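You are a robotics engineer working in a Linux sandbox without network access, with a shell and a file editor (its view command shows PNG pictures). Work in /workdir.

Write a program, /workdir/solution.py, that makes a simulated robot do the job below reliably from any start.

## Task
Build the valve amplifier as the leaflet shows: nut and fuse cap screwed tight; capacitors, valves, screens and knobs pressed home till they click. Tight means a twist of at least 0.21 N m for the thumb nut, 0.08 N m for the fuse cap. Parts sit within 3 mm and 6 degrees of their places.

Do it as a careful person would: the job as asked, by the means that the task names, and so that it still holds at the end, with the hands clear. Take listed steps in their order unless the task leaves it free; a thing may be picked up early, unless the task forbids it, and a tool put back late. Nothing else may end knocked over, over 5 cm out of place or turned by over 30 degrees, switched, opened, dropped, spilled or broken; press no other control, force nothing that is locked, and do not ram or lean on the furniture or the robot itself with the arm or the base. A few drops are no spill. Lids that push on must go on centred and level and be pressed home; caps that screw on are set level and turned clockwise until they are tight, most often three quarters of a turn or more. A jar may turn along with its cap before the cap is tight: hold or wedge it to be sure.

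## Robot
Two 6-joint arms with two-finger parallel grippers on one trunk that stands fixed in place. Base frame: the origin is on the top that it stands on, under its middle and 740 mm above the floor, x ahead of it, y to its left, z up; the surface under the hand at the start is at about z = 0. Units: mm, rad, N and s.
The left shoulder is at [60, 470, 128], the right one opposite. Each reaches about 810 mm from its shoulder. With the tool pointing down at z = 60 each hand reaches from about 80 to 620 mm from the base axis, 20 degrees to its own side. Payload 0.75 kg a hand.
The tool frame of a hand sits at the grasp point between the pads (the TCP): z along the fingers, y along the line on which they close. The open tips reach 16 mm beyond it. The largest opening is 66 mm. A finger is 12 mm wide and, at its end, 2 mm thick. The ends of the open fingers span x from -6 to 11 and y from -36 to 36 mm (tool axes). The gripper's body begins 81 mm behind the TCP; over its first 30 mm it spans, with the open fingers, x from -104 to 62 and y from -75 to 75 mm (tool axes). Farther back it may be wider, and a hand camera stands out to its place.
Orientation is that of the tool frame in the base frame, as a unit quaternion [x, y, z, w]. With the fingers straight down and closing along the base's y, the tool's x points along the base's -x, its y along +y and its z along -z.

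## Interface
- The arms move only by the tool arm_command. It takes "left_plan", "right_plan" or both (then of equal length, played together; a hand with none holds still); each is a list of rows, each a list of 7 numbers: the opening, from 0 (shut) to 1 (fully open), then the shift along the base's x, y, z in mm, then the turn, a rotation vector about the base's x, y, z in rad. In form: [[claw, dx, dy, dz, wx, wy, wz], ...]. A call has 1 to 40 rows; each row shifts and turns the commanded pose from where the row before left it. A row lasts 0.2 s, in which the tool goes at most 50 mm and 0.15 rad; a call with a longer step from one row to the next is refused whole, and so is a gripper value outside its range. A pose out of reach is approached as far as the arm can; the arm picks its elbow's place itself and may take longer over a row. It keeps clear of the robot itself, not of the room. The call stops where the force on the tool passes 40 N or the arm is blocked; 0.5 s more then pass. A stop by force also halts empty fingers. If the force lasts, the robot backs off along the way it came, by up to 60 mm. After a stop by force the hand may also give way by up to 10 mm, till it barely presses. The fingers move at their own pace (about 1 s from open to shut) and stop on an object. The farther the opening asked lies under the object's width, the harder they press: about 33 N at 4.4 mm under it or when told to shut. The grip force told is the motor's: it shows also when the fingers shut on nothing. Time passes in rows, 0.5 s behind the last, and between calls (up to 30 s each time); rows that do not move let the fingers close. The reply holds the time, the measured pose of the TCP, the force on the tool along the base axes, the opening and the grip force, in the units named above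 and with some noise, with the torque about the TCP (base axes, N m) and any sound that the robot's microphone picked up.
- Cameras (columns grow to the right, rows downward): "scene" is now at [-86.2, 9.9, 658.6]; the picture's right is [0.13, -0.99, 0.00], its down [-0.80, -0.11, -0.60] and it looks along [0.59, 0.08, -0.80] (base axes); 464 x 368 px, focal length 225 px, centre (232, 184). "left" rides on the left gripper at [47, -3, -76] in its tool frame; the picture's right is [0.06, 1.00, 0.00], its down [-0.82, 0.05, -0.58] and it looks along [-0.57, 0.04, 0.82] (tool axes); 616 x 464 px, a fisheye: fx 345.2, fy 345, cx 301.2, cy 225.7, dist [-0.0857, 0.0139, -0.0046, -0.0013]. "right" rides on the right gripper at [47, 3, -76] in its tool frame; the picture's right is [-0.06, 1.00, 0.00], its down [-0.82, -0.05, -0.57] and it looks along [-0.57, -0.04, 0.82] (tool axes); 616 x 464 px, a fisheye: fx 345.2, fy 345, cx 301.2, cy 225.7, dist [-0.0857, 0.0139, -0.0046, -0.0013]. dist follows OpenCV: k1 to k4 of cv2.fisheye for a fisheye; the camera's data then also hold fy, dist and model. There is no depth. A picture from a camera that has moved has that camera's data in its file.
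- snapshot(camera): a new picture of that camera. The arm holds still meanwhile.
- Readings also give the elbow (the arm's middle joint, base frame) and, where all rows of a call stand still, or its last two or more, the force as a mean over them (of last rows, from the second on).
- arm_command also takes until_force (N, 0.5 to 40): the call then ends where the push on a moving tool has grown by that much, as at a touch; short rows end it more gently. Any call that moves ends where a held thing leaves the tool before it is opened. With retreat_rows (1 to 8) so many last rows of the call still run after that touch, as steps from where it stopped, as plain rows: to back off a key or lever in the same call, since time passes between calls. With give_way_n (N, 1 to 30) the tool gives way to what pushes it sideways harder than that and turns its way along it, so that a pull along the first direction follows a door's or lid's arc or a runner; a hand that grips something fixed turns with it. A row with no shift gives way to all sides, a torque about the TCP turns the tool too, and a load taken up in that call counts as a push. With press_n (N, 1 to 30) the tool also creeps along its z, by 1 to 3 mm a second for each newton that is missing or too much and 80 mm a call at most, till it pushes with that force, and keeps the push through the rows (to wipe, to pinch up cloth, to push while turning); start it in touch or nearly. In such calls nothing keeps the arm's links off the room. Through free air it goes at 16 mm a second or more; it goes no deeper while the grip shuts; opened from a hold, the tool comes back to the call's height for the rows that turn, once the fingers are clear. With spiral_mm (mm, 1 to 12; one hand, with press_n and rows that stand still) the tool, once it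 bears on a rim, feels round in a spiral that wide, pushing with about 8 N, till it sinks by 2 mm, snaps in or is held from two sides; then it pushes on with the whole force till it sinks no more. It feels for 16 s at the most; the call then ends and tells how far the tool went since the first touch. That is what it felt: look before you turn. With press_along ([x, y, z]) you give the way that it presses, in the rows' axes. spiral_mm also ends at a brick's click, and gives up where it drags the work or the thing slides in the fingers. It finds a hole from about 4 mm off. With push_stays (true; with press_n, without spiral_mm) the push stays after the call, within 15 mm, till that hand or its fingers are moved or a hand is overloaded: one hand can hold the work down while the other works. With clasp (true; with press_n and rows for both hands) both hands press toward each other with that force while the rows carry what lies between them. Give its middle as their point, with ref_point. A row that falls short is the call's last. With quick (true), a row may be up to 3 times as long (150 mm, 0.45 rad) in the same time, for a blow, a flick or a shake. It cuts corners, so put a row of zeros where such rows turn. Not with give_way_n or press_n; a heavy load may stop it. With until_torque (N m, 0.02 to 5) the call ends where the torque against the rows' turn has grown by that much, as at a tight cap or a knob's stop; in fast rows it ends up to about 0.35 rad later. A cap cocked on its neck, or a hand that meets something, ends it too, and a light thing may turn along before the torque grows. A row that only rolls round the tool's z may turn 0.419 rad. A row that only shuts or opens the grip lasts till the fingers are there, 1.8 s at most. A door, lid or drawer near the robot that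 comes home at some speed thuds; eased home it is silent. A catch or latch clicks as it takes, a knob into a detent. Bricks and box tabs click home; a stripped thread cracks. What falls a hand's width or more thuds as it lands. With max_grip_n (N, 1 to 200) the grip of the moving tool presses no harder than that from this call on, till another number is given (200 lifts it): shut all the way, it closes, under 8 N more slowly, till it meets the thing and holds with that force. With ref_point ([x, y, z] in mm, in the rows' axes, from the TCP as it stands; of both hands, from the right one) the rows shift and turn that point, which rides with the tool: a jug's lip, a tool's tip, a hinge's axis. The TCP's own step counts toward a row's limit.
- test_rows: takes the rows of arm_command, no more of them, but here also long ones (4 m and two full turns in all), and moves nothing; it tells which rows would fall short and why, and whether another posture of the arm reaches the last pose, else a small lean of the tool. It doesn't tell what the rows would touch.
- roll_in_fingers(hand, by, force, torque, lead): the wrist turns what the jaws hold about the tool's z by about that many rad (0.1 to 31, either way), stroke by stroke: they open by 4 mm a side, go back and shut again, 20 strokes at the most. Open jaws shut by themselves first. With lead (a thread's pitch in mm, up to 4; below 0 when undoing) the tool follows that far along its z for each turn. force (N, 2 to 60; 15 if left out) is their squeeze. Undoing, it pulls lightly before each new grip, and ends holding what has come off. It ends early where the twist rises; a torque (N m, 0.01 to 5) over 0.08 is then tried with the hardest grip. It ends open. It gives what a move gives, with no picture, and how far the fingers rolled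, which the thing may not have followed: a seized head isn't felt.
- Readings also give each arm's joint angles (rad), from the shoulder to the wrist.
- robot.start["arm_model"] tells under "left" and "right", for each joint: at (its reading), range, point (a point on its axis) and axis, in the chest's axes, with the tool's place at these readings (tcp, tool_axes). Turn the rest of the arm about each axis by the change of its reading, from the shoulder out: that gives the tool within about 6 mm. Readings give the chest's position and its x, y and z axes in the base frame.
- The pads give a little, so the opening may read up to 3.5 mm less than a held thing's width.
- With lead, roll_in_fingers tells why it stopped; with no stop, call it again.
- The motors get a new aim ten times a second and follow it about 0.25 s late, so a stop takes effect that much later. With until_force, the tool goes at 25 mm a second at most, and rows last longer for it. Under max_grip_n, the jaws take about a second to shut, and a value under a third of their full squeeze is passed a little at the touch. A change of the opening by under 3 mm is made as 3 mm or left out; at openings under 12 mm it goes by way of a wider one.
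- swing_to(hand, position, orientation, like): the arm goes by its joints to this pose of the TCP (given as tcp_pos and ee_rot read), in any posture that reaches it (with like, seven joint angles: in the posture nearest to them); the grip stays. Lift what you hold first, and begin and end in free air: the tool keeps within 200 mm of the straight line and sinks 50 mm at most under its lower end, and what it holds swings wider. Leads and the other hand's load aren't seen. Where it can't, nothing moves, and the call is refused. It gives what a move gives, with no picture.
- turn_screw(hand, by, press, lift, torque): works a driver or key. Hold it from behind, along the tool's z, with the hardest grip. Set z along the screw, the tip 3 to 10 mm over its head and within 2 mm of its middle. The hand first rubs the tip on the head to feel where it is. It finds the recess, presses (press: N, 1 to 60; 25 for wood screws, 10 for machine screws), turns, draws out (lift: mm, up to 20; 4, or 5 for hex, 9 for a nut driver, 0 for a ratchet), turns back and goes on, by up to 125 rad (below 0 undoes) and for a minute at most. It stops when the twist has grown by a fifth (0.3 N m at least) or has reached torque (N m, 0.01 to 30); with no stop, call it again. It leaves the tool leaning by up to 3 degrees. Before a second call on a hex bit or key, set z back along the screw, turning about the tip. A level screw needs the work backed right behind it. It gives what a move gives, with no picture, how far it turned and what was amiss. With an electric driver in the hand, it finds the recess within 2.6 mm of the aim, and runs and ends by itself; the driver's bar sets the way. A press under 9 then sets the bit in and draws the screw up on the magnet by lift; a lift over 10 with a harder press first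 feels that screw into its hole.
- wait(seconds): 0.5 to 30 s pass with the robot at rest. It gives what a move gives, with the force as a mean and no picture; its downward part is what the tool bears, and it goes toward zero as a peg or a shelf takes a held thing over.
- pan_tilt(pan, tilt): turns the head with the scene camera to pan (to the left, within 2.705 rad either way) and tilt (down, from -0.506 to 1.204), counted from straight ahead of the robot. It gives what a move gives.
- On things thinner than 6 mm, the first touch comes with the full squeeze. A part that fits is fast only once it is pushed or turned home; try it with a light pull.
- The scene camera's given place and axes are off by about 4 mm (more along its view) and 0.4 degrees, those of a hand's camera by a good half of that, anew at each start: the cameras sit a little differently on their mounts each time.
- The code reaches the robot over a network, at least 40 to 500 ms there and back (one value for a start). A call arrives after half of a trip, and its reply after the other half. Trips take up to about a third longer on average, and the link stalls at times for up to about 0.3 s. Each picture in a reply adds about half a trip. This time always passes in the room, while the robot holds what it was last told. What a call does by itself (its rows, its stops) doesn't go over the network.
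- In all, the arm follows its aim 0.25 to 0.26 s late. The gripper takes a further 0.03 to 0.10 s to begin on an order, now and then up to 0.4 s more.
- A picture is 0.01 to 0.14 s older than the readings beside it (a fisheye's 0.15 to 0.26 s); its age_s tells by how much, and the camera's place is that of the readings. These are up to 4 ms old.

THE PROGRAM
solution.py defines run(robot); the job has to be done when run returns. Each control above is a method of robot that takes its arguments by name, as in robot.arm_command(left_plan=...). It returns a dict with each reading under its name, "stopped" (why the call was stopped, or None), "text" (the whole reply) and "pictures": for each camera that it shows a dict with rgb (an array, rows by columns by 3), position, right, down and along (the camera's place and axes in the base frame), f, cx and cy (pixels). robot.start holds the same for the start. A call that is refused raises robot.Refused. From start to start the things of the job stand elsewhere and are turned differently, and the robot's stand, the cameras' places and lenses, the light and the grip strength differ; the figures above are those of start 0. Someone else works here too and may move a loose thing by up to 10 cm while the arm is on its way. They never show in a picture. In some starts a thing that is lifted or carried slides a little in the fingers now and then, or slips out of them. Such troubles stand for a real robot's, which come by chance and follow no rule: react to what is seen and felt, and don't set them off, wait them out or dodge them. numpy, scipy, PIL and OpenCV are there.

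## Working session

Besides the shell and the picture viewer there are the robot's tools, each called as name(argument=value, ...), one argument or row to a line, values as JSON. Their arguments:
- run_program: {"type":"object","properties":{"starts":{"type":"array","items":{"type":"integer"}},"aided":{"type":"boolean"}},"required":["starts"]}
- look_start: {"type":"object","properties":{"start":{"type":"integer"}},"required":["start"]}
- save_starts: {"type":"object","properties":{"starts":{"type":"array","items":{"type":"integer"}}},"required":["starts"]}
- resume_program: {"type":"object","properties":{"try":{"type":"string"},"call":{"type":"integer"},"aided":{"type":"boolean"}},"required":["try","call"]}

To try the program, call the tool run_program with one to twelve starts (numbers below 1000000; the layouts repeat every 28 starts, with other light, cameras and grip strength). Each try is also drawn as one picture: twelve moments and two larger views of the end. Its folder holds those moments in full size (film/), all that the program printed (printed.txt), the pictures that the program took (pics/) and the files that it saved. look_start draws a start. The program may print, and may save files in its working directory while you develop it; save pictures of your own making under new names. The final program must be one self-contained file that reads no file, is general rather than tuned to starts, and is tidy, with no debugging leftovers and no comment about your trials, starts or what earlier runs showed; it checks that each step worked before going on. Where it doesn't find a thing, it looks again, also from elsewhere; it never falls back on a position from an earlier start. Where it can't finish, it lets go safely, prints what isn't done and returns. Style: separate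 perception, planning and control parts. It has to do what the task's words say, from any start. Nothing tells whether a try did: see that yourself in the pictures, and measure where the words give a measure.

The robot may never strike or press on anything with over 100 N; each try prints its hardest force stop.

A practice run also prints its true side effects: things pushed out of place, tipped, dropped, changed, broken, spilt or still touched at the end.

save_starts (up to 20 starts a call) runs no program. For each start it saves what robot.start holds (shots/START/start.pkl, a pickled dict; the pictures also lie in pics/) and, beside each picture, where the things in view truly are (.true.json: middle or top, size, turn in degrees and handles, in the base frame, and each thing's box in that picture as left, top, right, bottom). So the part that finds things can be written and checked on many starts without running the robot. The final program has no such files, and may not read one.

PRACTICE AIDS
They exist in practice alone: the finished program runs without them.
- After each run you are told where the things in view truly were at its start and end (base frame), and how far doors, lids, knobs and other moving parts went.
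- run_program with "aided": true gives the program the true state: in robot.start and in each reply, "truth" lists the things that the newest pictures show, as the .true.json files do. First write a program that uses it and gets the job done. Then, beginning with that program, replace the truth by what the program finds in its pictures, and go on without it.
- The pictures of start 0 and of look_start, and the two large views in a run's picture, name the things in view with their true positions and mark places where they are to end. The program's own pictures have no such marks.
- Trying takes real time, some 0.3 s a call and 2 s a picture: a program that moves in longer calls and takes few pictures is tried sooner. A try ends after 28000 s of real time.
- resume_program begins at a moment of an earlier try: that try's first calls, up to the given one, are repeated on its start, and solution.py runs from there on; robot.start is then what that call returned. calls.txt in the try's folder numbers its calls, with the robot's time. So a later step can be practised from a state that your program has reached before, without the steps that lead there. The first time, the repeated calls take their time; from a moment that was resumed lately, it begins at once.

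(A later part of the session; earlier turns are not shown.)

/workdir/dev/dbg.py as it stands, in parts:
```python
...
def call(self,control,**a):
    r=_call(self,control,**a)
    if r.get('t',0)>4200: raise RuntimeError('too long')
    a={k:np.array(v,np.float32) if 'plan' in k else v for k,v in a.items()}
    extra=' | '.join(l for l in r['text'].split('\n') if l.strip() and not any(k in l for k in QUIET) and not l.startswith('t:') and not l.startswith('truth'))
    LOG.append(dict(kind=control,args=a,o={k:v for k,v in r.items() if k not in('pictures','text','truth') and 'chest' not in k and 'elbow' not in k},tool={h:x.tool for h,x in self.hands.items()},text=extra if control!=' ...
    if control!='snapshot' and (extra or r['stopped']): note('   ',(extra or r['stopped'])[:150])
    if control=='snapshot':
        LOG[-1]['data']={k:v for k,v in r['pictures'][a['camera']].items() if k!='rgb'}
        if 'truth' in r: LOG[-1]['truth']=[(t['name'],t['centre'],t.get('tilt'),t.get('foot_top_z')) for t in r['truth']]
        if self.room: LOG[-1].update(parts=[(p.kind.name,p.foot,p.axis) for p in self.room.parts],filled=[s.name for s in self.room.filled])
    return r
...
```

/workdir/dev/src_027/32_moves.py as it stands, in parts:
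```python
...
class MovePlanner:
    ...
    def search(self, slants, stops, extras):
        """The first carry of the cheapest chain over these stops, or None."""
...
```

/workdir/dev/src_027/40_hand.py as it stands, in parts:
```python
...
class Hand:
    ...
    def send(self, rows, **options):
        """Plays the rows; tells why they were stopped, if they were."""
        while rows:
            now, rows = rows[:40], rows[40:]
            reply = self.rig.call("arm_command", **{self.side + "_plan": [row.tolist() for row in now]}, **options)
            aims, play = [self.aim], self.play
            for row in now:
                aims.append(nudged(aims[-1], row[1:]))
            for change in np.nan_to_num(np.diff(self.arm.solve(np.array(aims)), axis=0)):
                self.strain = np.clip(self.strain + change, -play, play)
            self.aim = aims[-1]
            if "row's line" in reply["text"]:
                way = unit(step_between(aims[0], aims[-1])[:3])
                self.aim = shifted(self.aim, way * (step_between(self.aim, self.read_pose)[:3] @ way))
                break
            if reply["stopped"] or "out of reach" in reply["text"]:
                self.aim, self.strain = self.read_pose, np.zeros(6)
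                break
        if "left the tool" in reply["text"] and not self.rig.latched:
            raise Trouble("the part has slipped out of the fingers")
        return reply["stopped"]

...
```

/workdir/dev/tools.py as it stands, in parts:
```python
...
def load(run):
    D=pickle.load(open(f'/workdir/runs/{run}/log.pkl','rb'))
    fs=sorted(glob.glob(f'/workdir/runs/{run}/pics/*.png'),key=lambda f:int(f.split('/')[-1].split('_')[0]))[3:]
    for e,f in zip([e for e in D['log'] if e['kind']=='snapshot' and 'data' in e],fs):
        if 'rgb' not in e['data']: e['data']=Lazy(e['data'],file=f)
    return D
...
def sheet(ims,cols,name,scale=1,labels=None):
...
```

View /workdir/v/a421.png

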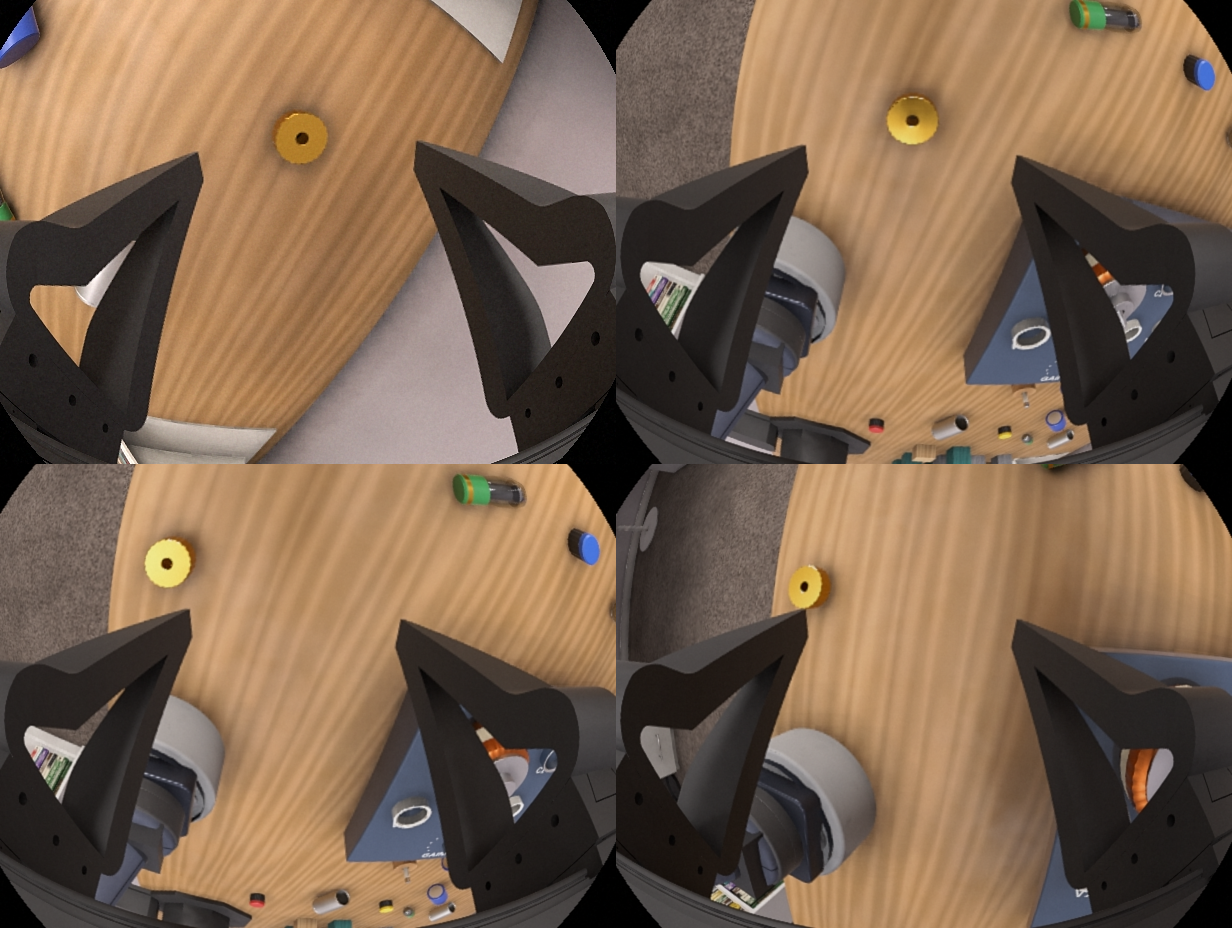

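View /workdir/runs/027_start434/film.png

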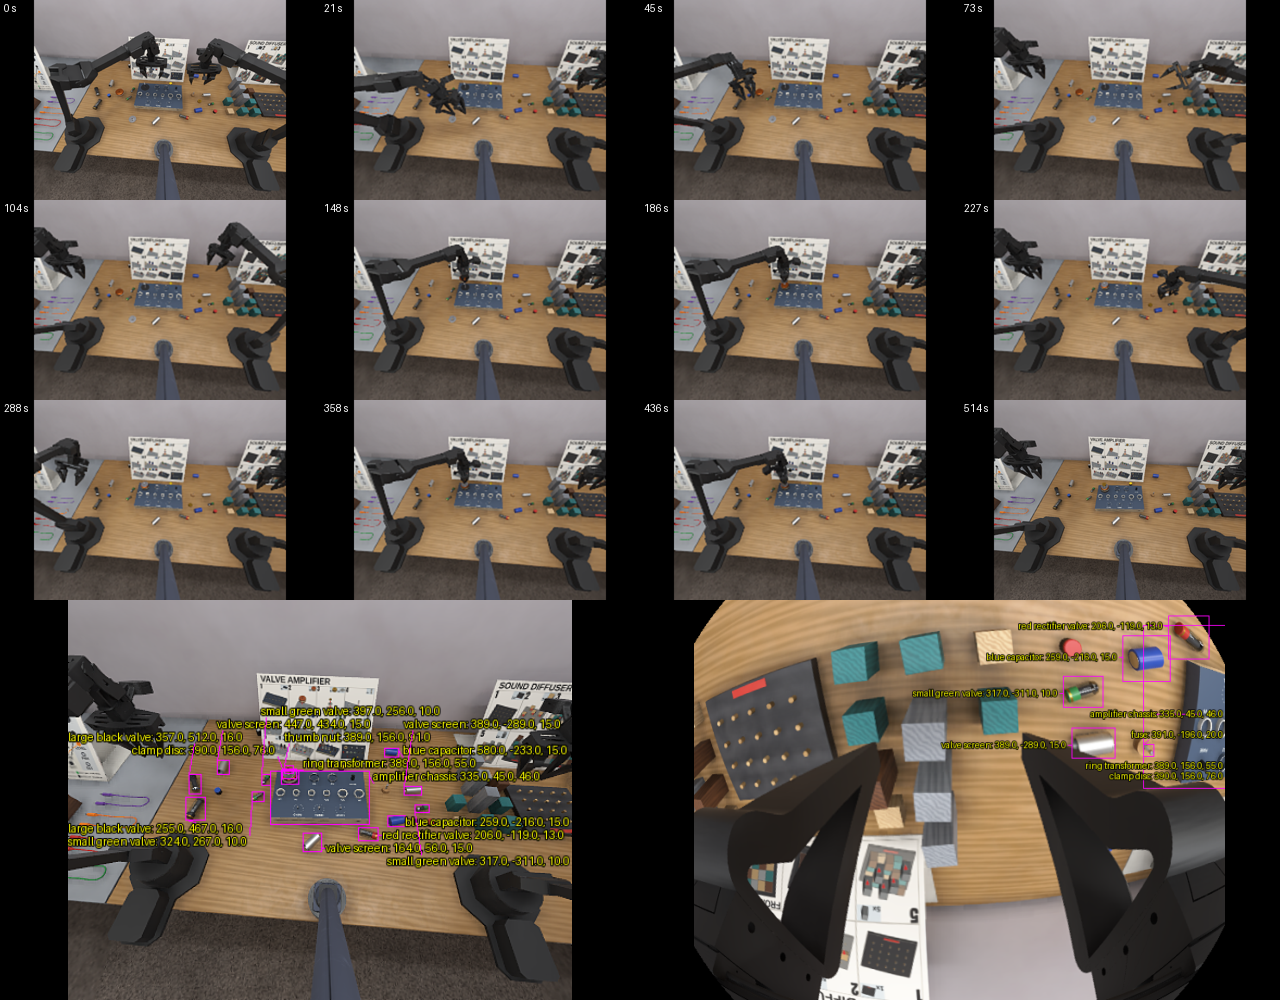

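```bash
cd /workdir/runs/027_start434; sed -n 100,219p calls.txt | sed 's/arm_command/a/; s/snapshot/SNAP/' | tr '\n' ';'; ls pics/*.png | tail -22 | tr '\n' ' '; cat pics/$(ls pics | grep json | tail -1); cat /workdir/dev/dbg_plain.py; cat /workdir/dev/dbg.py; cat /workdir/dev/mkres.py
```

```text
100 230.3 s SNAP;101 233.0 s a;102 233.3 s SNAP;103 235.9 s a;104 236.3 s SNAP;105 239.7 s a;106 240.1 s SNAP;107 242.9 s a;108 243.3 s SNAP;109 247.5 s a;110 247.8 s SNAP;111 250.6 s a;112 251.0 s SNAP;113 254.4 s a;114 254.8 s SNAP;115 257.6 s a;116 257.9 s SNAP;117 261.1 s a;118 261.4 s SNAP;119 266.3 s a;120 266.7 s SNAP;121 270.7 s a;122 271.0 s SNAP;123 273.9 s a;124 274.2 s SNAP;125 277.5 s a;126 280.0 s a;127 280.3 s SNAP;128 283.5 s a;129 283.9 s SNAP;130 287.7 s a;131 288.1 s SNAP;132 290.6 s a;133 290.9 s SNAP;134 293.9 s a;135 294.2 s SNAP;136 299.7 s a;137 303.0 s a;138 303.3 s SNAP;139 306.0 s a;140 307.6 s a;141 309.5 s a;142 311.1 s a;143 312.8 s a;144 314.6 s a;145 316.2 s a;146 318.9 s a;147 320.7 s a;148 323.3 s a;149 324.9 s a;150 326.8 s a;151 330.5 s a;152 334.8 s a;153 335.1 s SNAP;154 337.2 s a;155 339.0 s a;156 341.0 s a;157 342.8 s a;158 344.6 s a;159 346.5 s a;160 349.6 s a;161 351.7 s a;162 352.0 s SNAP;163 354.2 s a;164 355.8 s a;165 358.0 s a;166 360.1 s a;167 360.4 s SNAP;168 362.4 s a;169 364.8 s a;170 366.4 s a;171 366.8 s SNAP;172 368.8 s a;173 375.2 s a;174 385.5 s a;175 386.7 s a;176 387.1 s SNAP;177 389.2 s a;178 391.0 s a;179 392.6 s a;180 394.2 s a;181 395.9 s a;182 397.5 s a;183 399.2 s a;184 413.2 s a;185 423.5 s a;186 424.7 s a;187 425.0 s SNAP;188 427.4 s a;189 429.0 s a;190 430.7 s a;191 432.3 s a;192 433.9 s a;193 435.6 s a;194 437.2 s a;195 446.0 s a;196 455.9 s a;197 457.1 s a;198 457.4 s SNAP;199 459.4 s a;200 461.0 s a;201 462.6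 s a;202 464.3 s a;203 465.9 s a;204 467.6 s a;205 469.2 s a;206 472.8 s a;207 477.3 s a;208 485.6 s a;209 495.2 s a;210 496.3 s a;211 496.6 s SNAP;212 499.4 s a;213 501.3 s a;214 503.3 s a;215 504.9 s a;216 506.5 s a;217 507.9 s a;218 509.8 s a;219 513.9 s a;pics/135_right.png pics/137_right.png pics/140_right.png pics/142_right.png pics/144_right.png pics/146_right.png pics/149_right.png pics/151_right.png pics/154_left.png pics/156_left.png pics/159_left.png pics/161_left.png pics/163_left.png pics/167_right.png pics/183_left.png pics/193_left.png pics/199_left.png pics/203_left.png pics/209_left.png pics/221_left.png pics/233_left.png pics/248_left.png {"position": [461.4, 139.2, 178.4], "right": [-0.8914, -0.4531, 0.0092], "down": [-0.3481, 0.6975, 0.6263], "along": [-0.2902, 0.5551, -0.7796], "f": 345.2, "cx": 301.2, "cy": 225.7, "fy": 345.0, "dist": [-0.0857, 0.0139, -0.0046, -0.0013], "model": "fisheye", "age_s": 0.184}import pickle, time, traceback, random, resource
LOG=[];_call=Rig.call;_look=Hand.look;_build=Builder.build;STATE={};RIG=[]
QUIET=('_tcp_pos','_ee_rot','_ft_force','_moment','_finger_gap','_grasp_force','_joint angles','_elbow','chest ','head pan','joints allow','mean force','stops so far')
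def VARIANT(name,options):
    v=random.SystemRandom().choice(options);note('variant',name,v);return v
def save():
    rig=RIG[0];room=rig.room
    pickle.dump(dict(log=LOG,cal=rig.calibration.__dict__|{'arms':None},leaflet=room.leaflet if room else None,wall=room.wall if room else 2000,bare=room.bare if room else None),open('log.pkl','wb'))
def note(*a,**k):
    STATE.update(k)
    if a[0]=='=====': STATE['step']=a[1];save()
    if a[0]=='picture':
        if a[1]: LOG[-1]['tag']=a[1]+' '+STATE.get('step','')
        return
    if a[0] in('look','track'): LOG[-1]['tag']=a[0]+' '+STATE.get('step','')
    t=[e['o']['t'] for e in LOG[-5:] if 't' in e['o']]
    open('notes.txt','a').write('[%d %.0fs] '%(len(LOG),t[-1] if t else 0)+' '.join(str(x) if not isinstance(x,float) else '%.2f'%x for x in a).replace('array','')+'\n')
    if a[0] in('GIVEN UP','CRASH'): print(*a)
def call(self,control,**a):
    r=_call(self,control,**a)
    if r.get('t',0)>3600: raise RuntimeError('too long')
    a={k:np.array(v,np.float32) if 'plan' in k else v for k,v in a.items()}
    extra=' | '.join(l for l in r['text'].split('\n') if l.strip() and not any(k in l for k in QUIET) and not l.startswith('t:') and not l.startswith('truth'))
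    LOG.append(dict(kind=control,args=a,o={k:v for k,v in r.items() if k not in('pictures','text','truth') and 'chest' not in k and 'elbow' not in k},tool={h:x.tool for h,x in self.hands.items()},text=extra if control!='snapshot' else '',tag='',chassis=self.calibration.chassis if self.calibration.chassis_places else None,state=dict(STATE)))
    if control!='snapshot' and (extra or r['stopped']): note('   ',(extra or r['stopped'])[:150])
    if control=='snapshot':
        LOG[-1]['data']={k:v for k,v in r['pictures'][a['camera']].items() if k!='rgb'}
        if 'truth' in r: LOG[-1]['truth']=[(t['name'],t['centre'],t.get('tilt'),t.get('foot_top_z')) for t in r['truth']]
        if self.room: LOG[-1].update(parts=[(p.kind.name,p.foot,p.axis) for p in self.room.parts],filled=[s.name for s in self.room.filled])
    return r
def look(self):
    p=_look(self);LOG[-1].update(place=p.place,side=self.side,gap=self.gap,joints=self.joints,mount=self.model.mount(self.side),balance=self.balance);return p
def build(self):
    RIG.append(self.rig)
    try: _build(self)
    except Exception: print(traceback.format_exc());note('CRASH')
    note('END','cpu',time.process_time(),'MB',resource.getrusage(resource.RUSAGE_SELF).ru_maxrss//1024);save()
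Rig.call=call;Hand.look=look;Builder.build=build
np.set_printoptions(precision=1,suppress=True,linewidth=170)
import pickle, time, traceback, random, resource
FUSE_SHARE,DROP_SHARE,DROPS=0.3,0.5,2
LOG=[];_call=Rig.call;_look=Hand.look;_build=Builder.build;STATE={};RIG=[]
QUIET=('_tcp_pos','_ee_rot','_ft_force','_moment','_finger_gap','_grasp_force','_joint angles','_elbow','chest ','head pan','joints allow','mean force','stops so far')
def VARIANT(name,options):
    v=random.SystemRandom().choice(options);note('variant',name,v);return v
def save():
    rig=RIG[0];room=rig.room
    pickle.dump(dict(log=LOG,cal=rig.calibration.__dict__|{'arms':None},leaflet=room.leaflet if room else None,wall=room.wall if room else 2000,bare=room.bare if room else None),open('log.pkl','wb'))
def note(*a,**k):
    STATE.update(k)
    if a[0]=='=====': STATE['step']=a[1];save()
    if a[0]=='picture':
        if a[1]: LOG[-1]['tag']=a[1]+' '+STATE.get('step','')
        return
    if a[0] in('look','track'): LOG[-1]['tag']=a[0]+' '+STATE.get('step','')
    t=[e['o']['t'] for e in LOG[-5:] if 't' in e['o']]
    open('notes.txt','a').write('[%d %.0fs] '%(len(LOG),t[-1] if t else 0)+' '.join(str(x) if not isinstance(x,float) else '%.2f'%x for x in a).replace('array','')+'\n')
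    if a[0] in('GIVEN UP','CRASH'): print(*a)
def call(self,control,**a):
    r=_call(self,control,**a)
    if r.get('t',0)>4200: raise RuntimeError('too long')
    a={k:np.array(v,np.float32) if 'plan' in k else v for k,v in a.items()}
    extra=' | '.join(l for l in r['text'].split('\n') if l.strip() and not any(k in l for k in QUIET) and not l.startswith('t:') and not l.startswith('truth'))
    LOG.append(dict(kind=control,args=a,o={k:v for k,v in r.items() if k not in('pictures','text','truth') and 'chest' not in k and 'elbow' not in k},tool={h:x.tool for h,x in self.hands.items()},text=extra if control!='snapshot' else '',tag='',chassis=self.calibration.chassis if self.calibration.chassis_places else None,state=dict(STATE)))
    if control!='snapshot' and (extra or r['stopped']): note('   ',(extra or r['stopped'])[:150])
    if control=='snapshot':
        LOG[-1]['data']={k:v for k,v in r['pictures'][a['camera']].items() if k!='rgb'}
        if 'truth' in r: LOG[-1]['truth']=[(t['name'],t['centre'],t.get('tilt'),t.get('foot_top_z')) for t in r['truth']]
        if self.room: LOG[-1].update(parts=[(p.kind.name,p.foot,p.axis) for p in self.room.parts],filled=[s.name for s in self.room.filled])
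    return r
def look(self):
    p=_look(self);LOG[-1].update(place=p.place,side=self.side,gap=self.gap,joints=self.joints,mount=self.model.mount(self.side),balance=self.balance);return p
def build(self):
    RIG.append(self.rig)
    try: _build(self)
    except Exception: print(traceback.format_exc());note('CRASH')
    note('END','cpu',time.process_time(),'MB',resource.getrusage(resource.RUSAGE_SELF).ru_maxrss//1024);save()
Rig.call=call;Hand.look=look;Builder.build=build
np.set_printoptions(precision=1,suppress=True,linewidth=170)
# ---- exercises of the recovery paths, for practice only
RND=random.SystemRandom();TEST=dict(fuse=RND.random()<FUSE_SHARE,drops=sorted(RND.sample(range(6,27),DROPS)) if RND.random()<DROP_SHARE else [],takes=0,armed=None)
_fill=Builder.fill_one;_insert=Fitting.insert;_take=Carry.take;_send=Hand.send
def fill_one(self,seats):
    try: return _fill(self,seats)
    except Trouble as t:
        note('GIVEN UP',seats[0].name,t);return seats[0]
def insert(self):
    if self.kind is FUSE and TEST['fuse']:
        TEST['fuse']=False;self.hover();note('EXERCISE fuse');raise Trouble('exercise')
    _insert(self)
def take(self):
    TEST['takes']+=1;TEST['armed']=None;_take(self)
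    if TEST['takes'] in TEST['drops']: TEST['armed']=(RND.choice([0,RND.random()]),self.move.grip.width)
def send(self,rows,**o):
    if TEST['armed']:
        (share,width),TEST['armed']=TEST['armed'],None;n=int(share*len(rows)*.8)
        if n: _send(self,rows[:n],**o)
        note('EXERCISE drop',self.tool[:3,3]);self.open_to(width+7);self.shut();raise Trouble('exercise: slipped')
    return _send(self,rows,**o)
Builder.fill_one=fill_one;Fitting.insert=insert;Carry.take=take;Hand.send=send
"""mkres.py exp.py RUN:call ... : builds a solution that restores the state of these tries at these calls and runs exp()"""
import sys,pickle,base64,zlib,build
cases={}
for a in sys.argv[2:]:
    run,call=a.split(':');call=int(call)
    D=pickle.load(open(f'/workdir/runs/{run}/log.pkl','rb'));L=D['log'];e=L[call-1]
    snap=[x for x in L[:call] if 'parts' in x][-1]
    t=float(open(f'/workdir/runs/{run}/calls.txt').read().split('\n')[call-1].split()[1])
    cases[t]=dict(cal={k:v for k,v in D['cal'].items() if k!='arms'},leaflet=D['leaflet'],bare=D['bare'],parts=snap['parts'],filled=snap['filled'],chassis=e['chassis'],
      balance={s:[x['balance'] for x in L if x.get('side')==s][-1] for s in('left','right')},side=snap['side'],state=e['state'],run=run,
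      joints={s:[x['o'][s+'_joint angles'] for x in L[:call] if s+'_joint angles' in x['o']][-1] for s in('left','right')})
blob=base64.b85encode(zlib.compress(pickle.dumps(cases))).decode()
s=build.source()+'\n\n'+open('dbg.py').read()+f'''
import base64,zlib
CASES=pickle.loads(zlib.decompress(base64.b85decode({blob!r})))
KINDS={{k.name:k for k in (*KIT,FUSE,EMPTY_STAND)}}
def run(robot):
    w=robot.wait(seconds=0.5)
    for k,v in w.items():
        if k!='pictures': robot.start[k]=v
    case=CASES[min(CASES,key=lambda t:abs(t-w['t']))]
    b=Builder(robot);rig=b.rig;RIG.append(rig)
    rig.calibration.__dict__.update(case['cal']);rig.calibration.new_chassis_place(case['chassis'])
    room=rig.room=b.scout.room=Room(rig.calibration,case['leaflet']);room.bare=case['bare']
    room.parts=[Part(KINDS[n],f,a,way_round=1.0) for n,f,a in case['parts']];room.filled=[s for s in STEPS if s.name in case['filled']]
    room.update_clutter()
    for s,h in rig.hands.items(): h.balance=case['balance'][s];h.claw=min(h.gap/MAX_GAP,1)
    try: exp(b,case)
    except Exception: print(traceback.format_exc());note('CRASH')
    save()
'''+open(sys.argv[1]).read()
compile(s,'s','exec');open('/workdir/solution.py','w').write(s);print(len(s),list(cases))
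```

```bash
cd /workdir/dev; python3 - <<'EOF'
from tools import sheet
import numpy as np, json
from PIL import Image
d='/workdir/runs/027_start434/'
N=('183','193','199','203','209','221','233','248')
ims=[np.array(Image.open(d+'pics/%s_left.png'%n).convert('RGB'))[0:400,100:520] for n in N]
sheet(ims,4,'a434',labels=N)
for n in N:
    j=json.load(open(d+'pics/%s_left.json'%n));print(n,j['position'],j['along'])
EOF
```

```text
183 [161.2, 40.3, 183.0] [0.1771, -0.5272, -0.8311]
193 [391.5, 199.9, 205.4] [0.2348, -0.4992, -0.834]
199 [393.2, 199.6, 193.8] [0.2301, -0.4874, -0.8423]
203 [391.3, 201.1, 182.1] [0.2393, -0.4982, -0.8334]
209 [428.4, 116.8, 167.2] [-0.2396, 0.5596, -0.7934]
221 [428.4, 115.2, 165.7] [-0.2409, 0.5517, -0.7985]
233 [428.8, 119.2, 168.9] [-0.2478, 0.5517, -0.7964]
248 [461.4, 139.2, 178.4] [-0.2902, 0.5551, -0.7796]
```

View /workdir/v/a434.png

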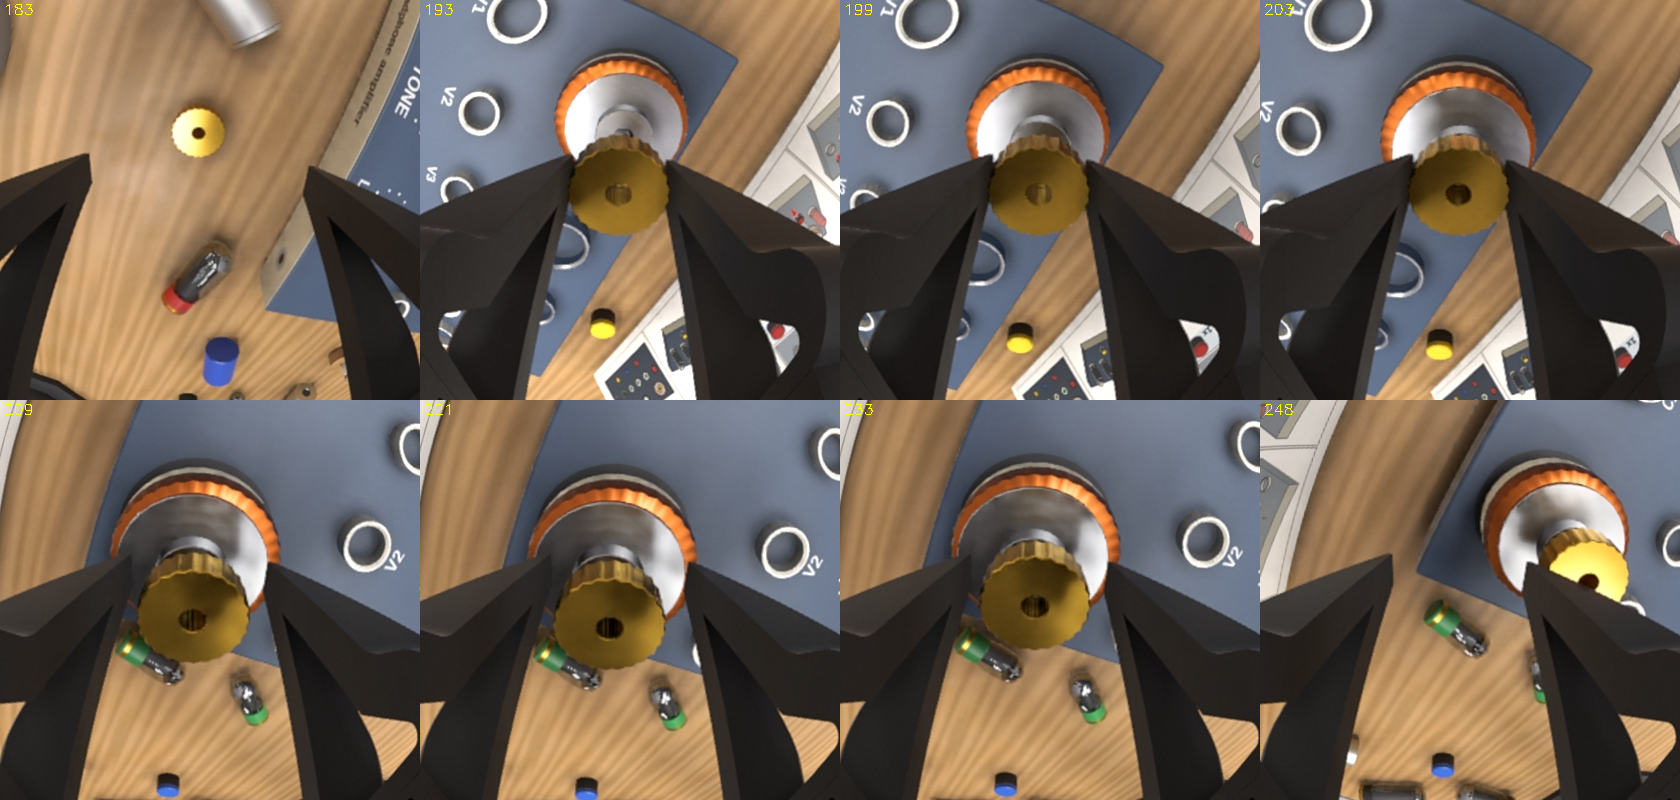

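```bash
cd /workdir/dev; cp /workdir/solution.py /workdir/dev/final_027.py; cat > /workdir/solution.py <<'EOF'
def run(robot):
    print(robot.start["text"])
EOF
python3 - <<'EOF'
import glob,re,numpy as np
rows=[]
for f in sorted(glob.glob('/workdir/runs/02[0-6]_start*/notes.txt')):
    L=open(f).read().split('\n')
    for i,l in enumerate(L):
        m=re.search(r'rolled (\w+) \[(.*?)\] \[(.*?)\]',l)
        if m:
            F=np.array(m[2].split(),float);o=np.array(m[3].split(),float);rows.append((np.hypot(*o[:2]),f.split('/')[-2],l))
rows.sort(reverse=True);print(len(rows));print(*[(round(r[0],1),)+r[1:] for r in rows[:12]],sep='\n')
EOF
f=$(ls -d /workdir/runs/026_start* | head -1); grep -n -A75 "===== thumb nut" $f/notes.txt | tail -52 | cut -c1-170
```

```text
476
(np.float64(3.1), '025_start374', '[136 310s] rolled False [ 3.2 -4.5 12.1] [ 1.6 -2.6 86.9] 26.20')
(np.float64(2.9), '025_start389', '[197 497s] rolled True [-0.3  1.7  0. ] [-0.3 -2.9 80.9] 26.40')
(np.float64(2.7), '026_start402', '[124 282s] rolled False [ 2.1 -5.3  6.3] [ 0.9 -2.5 84.6] 26.20')
(np.float64(2.3), '024_start330', '[365 772s] rolled True [-0.6  0.4  0.2] [-1.   2.1 49.4] 21.80')
(np.float64(2.1), '025_start386', '[191 487s] rolled False [ 1.  -0.8  8.3] [ 1.1  1.8 83.4] 25.80')
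(np.float64(1.9), '025_start369', '[320 821s] rolled True [3.9 3.7 3.4] [ 0.9 -1.7 50.1] 22.00')
(np.float64(1.9), '025_start389', '[195 491s] rolled True [-0.3  1.5  0.1] [ 0.1 -1.9 80.7] 26.20')
(np.float64(1.8), '024_start335', '[297 592s] rolled True [ 0.2  1.3 -0.5] [ 1.8  0.3 50. ] 21.80')
(np.float64(1.8), '026_start397', '[336 849s] rolled True [-6.4 -7.1 -0.1] [-0.1  1.8 49.6] 21.30')
(np.float64(1.7), '024_start323', '[210 469s] rolled True [ 1.1 -0.5  0.4] [ 1.7 -0.2 81.1] 26.20')
(np.float64(1.7), '025_start376', '[139 332s] rolled False [ 1.2 -1.3 10. ] [ 0.6 -1.6 88. ] 26.30')
(np.float64(1.7), '024_start335', '[288 570s] rolled False [ 0.4 -3.1  4.5] [ 1.7 -0.1 49.9] 21.80')
58-[127 298s] first [ 0.6  0.8 -1.4] [ 1.3 -1.2  7.2]
59-[127 298s] peck [ 0.6  0.8 -1.4] [-0.2 -0.4] [ 1.3 -1.2  7.2] 26.10 True
60-[127 298s] gap 26.10 of 28
61-[129 300s] in hand 0.86 [ 0.3 -0.1  0.6 -0.  -0.1 -0. ]
62-[129 300s] track 0.87 shift [0.2 0.8 0.5]
63-[129 300s]    settled 0 [ 0.2  0.5 -1.1] [-0.1  0.1 -0.3]
64-[130 303s] first [1.  0.4 1.1] [ 1.6 -0.7  2.1]
65-[131 304s] peck [ 0.9  0.5 -1.4] [-0.3 -0.5] [ 1.6 -2.4 11.2] 26.10 True
66-[131 304s] gap 26.10 of 28
67-[133 306s] in hand 0.82 [ 0.3 -0.   0.8 -0.  -0.   0. ]
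68-[133 306s] track 0.89 shift [0.3 0.7 0.7]
69-[133 306s]    settled 0 [ 0.4 -0.  -1.3] [-0.  -0.1  0.3]
70-[134 310s] first [ 0.9  0.6 -0.9] [1.2 0.  2.6]
71-[135 311s] peck [ 1.   0.6 -1.7] [-0.1 -0.1] [ 1.  -1.2 10.3] 26.10 True
72-[135 311s] gap 26.10 of 28
73-[136 311s] in hand 0.90 [ 0.3  0.   0.9 -0.   0.  -0. ]
74-[136 311s] track 0.89 shift [0.4 0.6 0.7]
75-[136 311s] seen [ 0.8  0.5 -1.8]
76-[138 314s] in hand 0.78 [ 0.7 -0.   0.7 -0.  -0.1  0. ]
77-[138 314s] track 0.86 shift [-1.9  1.7  0.4]
78-[139 316s]    settled 1 [-0.5  0.4 -1.1] [-0.1 -0.1 -0. ]
79-[140 319s] first [-0.  -0.3 -4.3] [ 6.  -6.5  1.2]
80-[141 320s] peck [-0.1 -0.2 -4.4] [-0.4 -0.4] [ 5.7 -6.   5.1] 26.10 True
81-[141 320s] gap 26.10 of 28
82-[142 320s] in hand 0.86 [ 0.5 -0.   1.  -0.  -0.1  0. ]
83-[142 320s] track 0.90 shift [0.2 0.7 0.6]
84-[142 320s] seen [ 0.1 -0.2 -4.8]
85-[142 320s] roll range 2.67 -2.73
86-[144 327s] rolled False [ 3.5 -3.5 12.4] [-0.2 -0.5 86.5] 26.10
87-[144 327s] turned 2.04 False
88-[147 337s] track 0.97 shift [-0.   1.3  0.8]
89-[147 337s] centre 0.96 [-0.  -0.7 -0.1] from hand [ 2.4 -3.9  9.4]
90-[152 346s]    settled 4 [ 0.2  0.5 -2.5] [0.2 0.  0.1]
91-[153 348s] regrip 26.40 [-1.4 -0.  22. ]
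92-[155 362s] rolled False [-1.5  2.1  5.9] [ 0.7  0.1 85.7] 26.40
93-[155 362s] turned 7.13 False
94-[158 372s] track 0.97 shift [-0.1 -0.3  0.7]
95-[158 372s] centre 0.91 [ 0.  -0.9 -0.1] from hand [ 4.1 -1.7  9.2]
96-[160 376s]    settled 2 [-0.   0.5 -1.2] [0.3 0.1 0. ]
97-[161 377s] regrip 27.00 [-0.5 -0.  20.7]
98-[163 392s] rolled False [ 2.3 -1.2  5.4] [ 0.8  0.2 84.8] 27.00
99-[163 392s] turned 12.24 False
100-[166 402s] track 0.96 shift [-0.5 -0.4  1. ]
101-[166 402s] centre 0.92 [ 0.  -0.8 -0.2] from hand [ 4.  -1.2  5.5]
102-[171 411s]    settled 4 [-0.1 -0.6 -0.3] [-0.1 -0.1  0.1]
103-[172 413s] regrip 26.70 [ 0.7  0.3 19.9]
104-[174 429s] rolled False [ 1.7 -1.7  7.4] [ 0.9  0.5 84. ] 26.70
105-[174 429s] turned 17.33 False
106-[177 439s] track 0.91 shift [-0.2 -0.2  0.5]
107-[177 439s] centre 0.97 [ 0.  -0.6 -0.2] from hand [ 3.4 -2.   6.7]
108-[182 448s]    settled 4 [ 0.4 -0.9  0.9] [-0.3 -0.1 -0.1]
109-[183 449s] regrip 26.10 [ 0.6 -0.1 19.5]
```

resume_program(
  try="027_start434",
  call=208,
  aided=true,
)

```text
start 434: the program ran to its end; ended at 486 s after 0 calls; force stops 0; side effects: va nut is still touched; picture: runs/028_start434/film.png
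truly, at the start (base frame, mm): amplifier chassis middle [348.0, 50.0, 46.0], turned -90.0 degrees; ring transformer middle [363.0, 343.0, 15.0], turned -96.0 degrees; clamp disc middle [169.0, 210.0, 6.0], turned 141.0 degrees; fuse middle [391.0, -196.0, 20.0], turned -90.0 degrees; thumb nut middle [335.0, -237.0, 7.0], turned 111.0 degrees; blue capacitor middle [259.0, -216.0, 15.0], turned 16.0 degrees; blue capacitor middle [580.0, -233.0, 15.0], turned -8.0 degrees; red rectifier valve middle [206.0, -119.0, 13.0], turned -105.0 degrees; large black valve middle [255.0, 467.0, 16.0], turned 169.0 degrees; large black valve middle [357.0, 512.0, 16.0], turned 33.0 degrees; small green valve middle [324.0, 267.0, 10.0], turned 135.0 degrees; valve screen middle [164.0, 56.0, 15.0], turned 141.0 degrees; small green valve middle [317.0, -311.0, 10.0], turned -69.0 degrees; valve screen middle [447.0, 434.0, 15.0], turned 177.0 degrees; small green valve middle [397.0, 256.0, 10.0], turned -17.0 degrees; valve screen middle [389.0, -289.0, 15.0], turned -81.0 degrees
truly, at the end (base frame, mm): amplifier chassis middle [345.0, 52.0, 46.0], turned -89.0 degrees; ring transformer middle [403.0, 161.0, 55.0], turned -140.0 degrees; clamp disc middle [403.0, 161.0, 76.0], turned 141.0 degrees; fuse middle [391.0, -196.0, 20.0], turned -90.0 degrees; thumb nut middle [403.0, 161.0, 91.0], turned -40.0 degrees; blue capacitor middle [259.0, -216.0, 15.0], turned 16.0 degrees; blue capacitor middle [580.0, -233.0, 15.0], turned -8.0 degrees; red rectifier valve middle [206.0, -119.0, 13.0], turned -105.0 degrees; large black valve middle [255.0, 467.0, 16.0], turned 169.0 degrees; large black valve middle [357.0, 512.0, 16.0], turned 33.0 degrees; small green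 valve middle [324.0, 267.0, 10.0], turned 135.0 degrees; valve screen middle [164.0, 56.0, 15.0], turned 141.0 degrees; small green valve middle [317.0, -311.0, 10.0], turned -69.0 degrees; valve screen middle [447.0, 434.0, 15.0], turned 177.0 degrees; small green valve middle [397.0, 256.0, 10.0], turned -17.0 degrees; valve screen middle [389.0, -289.0, 15.0], turned -81.0 degrees
t: 485.6
left_tcp_pos: [421.5, 168.0, 107.4]
left_ee_rot: [0.998, 0.062, -0.009, -0.023]
left_ft_force: [1.2, -1.5, 0.2]
left_moment: [0.13, 0.12, 0.0]
left_finger_gap: 0.0
left_grasp_force: 24.2
left_joint angles: [0.705, 0.463, 0.0, 1.321, -0.021, 1.405, -2.311]
left_elbow: [202.0, 348.9, 369.9]
right_tcp_pos: [277.0, -464.0, 260.3]
right_ee_rot: [0.019, 0.999, 0.025, -0.006]
right_ft_force: [0.2, -0.1, -0.7]
right_moment: [-0.01, -0.02, -0.02]
right_finger_gap: 52.3
right_grasp_force: 0.1
right_joint angles: [-0.017, -0.454, 0.0, 1.906, 0.051, 1.705, 0.026]
right_elbow: [-18.0, -469.1, 423.8]
left joints allow a turn about the tool's z of: [0.698, -5.236]
chest position: [-0.0, -0.0, 127.8]
chest axes: [[1.0, 0.0, 0.0], [0.0, 1.0, 0.0], [0.0, 0.0, 1.0]]
head pan, tilt: [0.082, 0.986]
stopped in row 29 (left hand): the held thing left the tool; the commanded pose is now the measured one
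```

resume_program(
  try="027_start434",
  call=206,
)

```text
start 434: the program ran to its end; ended at 473 s after 0 calls; force stops 0; side effects: va nut is still touched; picture: runs/029_start434/film.png
truly, at the start (base frame, mm): amplifier chassis middle [348.0, 50.0, 46.0], turned -90.0 degrees; ring transformer middle [363.0, 343.0, 15.0], turned -96.0 degrees; clamp disc middle [169.0, 210.0, 6.0], turned 141.0 degrees; fuse middle [391.0, -196.0, 20.0], turned -90.0 degrees; thumb nut middle [335.0, -237.0, 7.0], turned 111.0 degrees; blue capacitor middle [259.0, -216.0, 15.0], turned 16.0 degrees; blue capacitor middle [580.0, -233.0, 15.0], turned -8.0 degrees; red rectifier valve middle [206.0, -119.0, 13.0], turned -105.0 degrees; large black valve middle [255.0, 467.0, 16.0], turned 169.0 degrees; large black valve middle [357.0, 512.0, 16.0], turned 33.0 degrees; small green valve middle [324.0, 267.0, 10.0], turned 135.0 degrees; valve screen middle [164.0, 56.0, 15.0], turned 141.0 degrees; small green valve middle [317.0, -311.0, 10.0], turned -69.0 degrees; valve screen middle [447.0, 434.0, 15.0], turned 177.0 degrees; small green valve middle [397.0, 256.0, 10.0], turned -17.0 degrees; valve screen middle [389.0, -289.0, 15.0], turned -81.0 degrees
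truly, at the end (base frame, mm): amplifier chassis middle [348.0, 50.0, 46.0], turned -90.0 degrees; ring transformer middle [408.0, 158.0, 55.0], turned -141.0 degrees; clamp disc middle [409.0, 158.0, 76.0], turned 140.0 degrees; fuse middle [391.0, -196.0, 20.0], turned -90.0 degrees; thumb nut middle [408.0, 158.0, 92.0], turned 107.0 degrees; blue capacitor middle [259.0, -216.0, 15.0], turned 16.0 degrees; blue capacitor middle [580.0, -233.0, 15.0], turned -8.0 degrees; red rectifier valve middle [206.0, -119.0, 13.0], turned -105.0 degrees; large black valve middle [255.0, 467.0, 16.0], turned 169.0 degrees; large black valve middle [357.0, 512.0, 16.0], turned 33.0 degrees; small green valve middle [324.0, 267.0, 10.0], turned 135.0 degrees; valve screen middle [164.0, 56.0, 15.0], turned 141.0 degrees; small green valve middle [317.0, -311.0, 10.0], turned -69.0 degrees; valve screen middle [447.0, 434.0, 15.0], turned 177.0 degrees; small green valve middle [397.0, 256.0, 10.0], turned -17.0 degrees; valve screen middle [389.0, -289.0, 15.0], turned -81.0 degrees
t: 472.8
left_tcp_pos: [403.0, 154.8, 106.3]
left_ee_rot: [-0.385, 0.923, 0.01, -0.009]
left_ft_force: [0.2, -1.0, 1.0]
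left_moment: [0.12, 0.09, -0.03]
left_finger_gap: 23.7
left_grasp_force: 33.0
left_joint angles: [0.738, 0.431, 0.0, 1.374, 0.009, 1.363, 1.527]
left_elbow: [193.0, 348.9, 375.9]
right_tcp_pos: [277.0, -464.0, 260.3]
right_ee_rot: [0.019, 0.999, 0.025, -0.007]
right_ft_force: [0.2, -0.1, -0.7]
right_moment: [-0.01, -0.02, -0.02]
right_finger_gap: 52.3
right_grasp_force: 0.1
right_joint angles: [-0.017, -0.454, 0.0, 1.906, 0.051, 1.705, 0.026]
right_elbow: [-18.0, -469.1, 423.8]
left joints allow a turn about the tool's z of: [4.538, -1.396]
chest position: [-0.0, -0.0, 127.8]
chest axes: [[1.0, 0.0, 0.0], [0.0, 1.0, 0.0], [0.0, 0.0, 1.0]]
head pan, tilt: [0.082, 0.986]
stopped in row 10 (left hand): the torque grew by the amount asked; the commanded pose is now the measured one
```

resume_program(
  try="027_start434",
  call=207,
)

```text
start 434: the program ran to its end; ended at 477 s after 0 calls; force stops 0; side effects: va nut is still touched; picture: runs/030_start434/film.png
truly, at the start (base frame, mm): amplifier chassis middle [348.0, 50.0, 46.0], turned -90.0 degrees; ring transformer middle [363.0, 343.0, 15.0], turned -96.0 degrees; clamp disc middle [169.0, 210.0, 6.0], turned 141.0 degrees; fuse middle [391.0, -196.0, 20.0], turned -90.0 degrees; thumb nut middle [335.0, -237.0, 7.0], turned 111.0 degrees; blue capacitor middle [259.0, -216.0, 15.0], turned 16.0 degrees; blue capacitor middle [580.0, -233.0, 15.0], turned -8.0 degrees; red rectifier valve middle [206.0, -119.0, 13.0], turned -105.0 degrees; large black valve middle [255.0, 467.0, 16.0], turned 169.0 degrees; large black valve middle [357.0, 512.0, 16.0], turned 33.0 degrees; small green valve middle [324.0, 267.0, 10.0], turned 135.0 degrees; valve screen middle [164.0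, 56.0, 15.0], turned 141.0 degrees; small green valve middle [317.0, -311.0, 10.0], turned -69.0 degrees; valve screen middle [447.0, 434.0, 15.0], turned 177.0 degrees; small green valve middle [397.0, 256.0, 10.0], turned -17.0 degrees; valve screen middle [389.0, -289.0, 15.0], turned -81.0 degrees
truly, at the end (base frame, mm): amplifier chassis middle [348.0, 50.0, 46.0], turned -90.0 degrees; ring transformer middle [408.0, 158.0, 55.0], turned -141.0 degrees; clamp disc middle [409.0, 158.0, 76.0], turned 140.0 degrees; fuse middle [391.0, -196.0, 20.0], turned -90.0 degrees; thumb nut middle [408.0, 158.0, 92.0], turned 95.0 degrees; blue capacitor middle [259.0, -216.0, 15.0], turned 16.0 degrees; blue capacitor middle [580.0, -233.0, 15.0], turned -8.0 degrees; red rectifier valve middle [206.0, -119.0, 13.0], turned -105.0 degrees; large black valve middle [255.0, 467.0, 16.0], turned 169.0 degrees; large black valve middle [357.0, 512.0, 16.0], turned 33.0 degrees; small green valve middle [324.0, 267.0, 10.0], turned 135.0 degrees; valve screen middle [164.0, 56.0, 15.0], turned 141.0 degrees; small green valve middle [317.0, -311.0, 10.0], turned -69.0 degrees; valve screen middle [447.0, 434.0, 15.0], turned 177.0 degrees; small green valve middle [397.0, 256.0, 10.0], turned -17.0 degrees; valve screen middle [389.0, -289.0, 15.0], turned -81.0 degrees
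t: 477.3
left_tcp_pos: [401.9, 156.0, 106.3]
left_ee_rot: [-0.292, 0.956, 0.011, -0.014]
left_ft_force: [-4.4, 3.3, 0.7]
left_moment: [0.06, -0.19, 0.1]
left_finger_gap: 23.7
left_grasp_force: 33.0
left_joint angles: [0.737, 0.431, 0.0, 1.375, 0.014, 1.37, 1.325]
left_elbow: [193.0, 349.9, 375.9]
right_tcp_pos: [277.0, -464.0, 260.3]
right_ee_rot: [0.019, 0.999, 0.025, -0.006]
right_ft_force: [0.2, -0.1, -0.7]
right_moment: [-0.01, -0.02, -0.02]
right_finger_gap: 52.3
right_grasp_force: 0.1
right_joint angles: [-0.017, -0.454, 0.0, 1.906, 0.051, 1.705, 0.026]
right_elbow: [-18.0, -469.1, 423.8]
left joints allow a turn about the tool's z of: [4.363, -1.745]
chest position: [-0.0, -0.0, 127.8]
chest axes: [[1.0, 0.0, 0.0], [0.0, 1.0, 0.0], [0.0, 0.0, 1.0]]
head pan, tilt: [0.082, 0.986]
```

resume_program(
  try="027_start434",
  call=194,
)

```text
start 434: the program ran to its end; ended at 437 s after 0 calls; force stops 0; side effects: va nut is still touched; picture: runs/031_start434/film.png
truly, at the start (base frame, mm): amplifier chassis middle [348.0, 50.0, 46.0], turned -90.0 degrees; ring transformer middle [363.0, 343.0, 15.0], turned -96.0 degrees; clamp disc middle [169.0, 210.0, 6.0], turned 141.0 degrees; fuse middle [391.0, -196.0, 20.0], turned -90.0 degrees; thumb nut middle [335.0, -237.0, 7.0], turned 111.0 degrees; blue capacitor middle [259.0, -216.0, 15.0], turned 16.0 degrees; blue capacitor middle [580.0, -233.0, 15.0], turned -8.0 degrees; red rectifier valve middle [206.0, -119.0, 13.0], turned -105.0 degrees; large black valve middle [255.0, 467.0, 16.0], turned 169.0 degrees; large black valve middle [357.0, 512.0, 16.0], turned 33.0 degrees; small green valve middle [324.0, 267.0, 10.0], turned 135.0 degrees; valve screen middle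 [164.0, 56.0, 15.0], turned 141.0 degrees; small green valve middle [317.0, -311.0, 10.0], turned -69.0 degrees; valve screen middle [447.0, 434.0, 15.0], turned 177.0 degrees; small green valve middle [397.0, 256.0, 10.0], turned -17.0 degrees; valve screen middle [389.0, -289.0, 15.0], turned -81.0 degrees
truly, at the end (base frame, mm): amplifier chassis middle [348.0, 50.0, 46.0], turned -90.0 degrees; ring transformer middle [408.0, 158.0, 55.0], turned -141.0 degrees; clamp disc middle [409.0, 158.0, 76.0], turned 140.0 degrees; fuse middle [391.0, -196.0, 20.0], turned -90.0 degrees; thumb nut middle [408.0, 158.0, 93.0], turned 98.0 degrees; blue capacitor middle [259.0, -216.0, 15.0], turned 16.0 degrees; blue capacitor middle [580.0, -233.0, 15.0], turned -8.0 degrees; red rectifier valve middle [206.0, -119.0, 13.0], turned -105.0 degrees; large black valve middle [255.0, 467.0, 16.0], turned 169.0 degrees; large black valve middle [357.0, 512.0, 16.0], turned 33.0 degrees; small green valve middle [324.0, 267.0, 10.0], turned 135.0 degrees; valve screen middle [164.0, 56.0, 15.0], turned 141.0 degrees; small green valve middle [317.0, -311.0, 10.0], turned -69.0 degrees; valve screen middle [447.0, 434.0, 15.0], turned 177.0 degrees; small green valve middle [397.0, 256.0, 10.0], turned -17.0 degrees; valve screen middle [389.0, -289.0, 15.0], turned -81.0 degrees
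t: 437.2
left_tcp_pos: [409.1, 160.7, 102.5]
left_ee_rot: [0.813, -0.583, -0.011, 0.001]
left_ft_force: [1.5, -2.6, 10.0]
left_mean force: [3.15, -3.41, 11.34]
left_moment: [0.09, 0.07, 0.01]
left_finger_gap: 26.2
left_grasp_force: 32.8
left_joint angles: [0.723, 0.433, 0.0, 1.384, 0.005, 1.346, 2.62]
left_elbow: [195.1, 351.0, 375.0]
right_tcp_pos: [276.9, -464.0, 260.1]
right_ee_rot: [0.02, 0.999, 0.025, -0.007]
right_ft_force: [-0.2, -0.6, -0.4]
right_mean force: [0.3, 0.0, -0.25]
right_moment: [-0.05, 0.04, 0.03]
right_finger_gap: 52.3
right_grasp_force: 0.0
right_joint angles: [-0.017, -0.454, 0.0, 1.906, 0.051, 1.705, 0.026]
right_elbow: [-18.0, -469.1, 424.1]
left joints allow a turn about the tool's z of: [5.585, -0.349]
chest position: [-0.0, -0.0, 127.8]
chest axes: [[1.0, 0.0, 0.0001], [0.0, 1.0, 0.0001], [-0.0001, -0.0001, 1.0]]
head pan, tilt: [0.082, 0.986]
```

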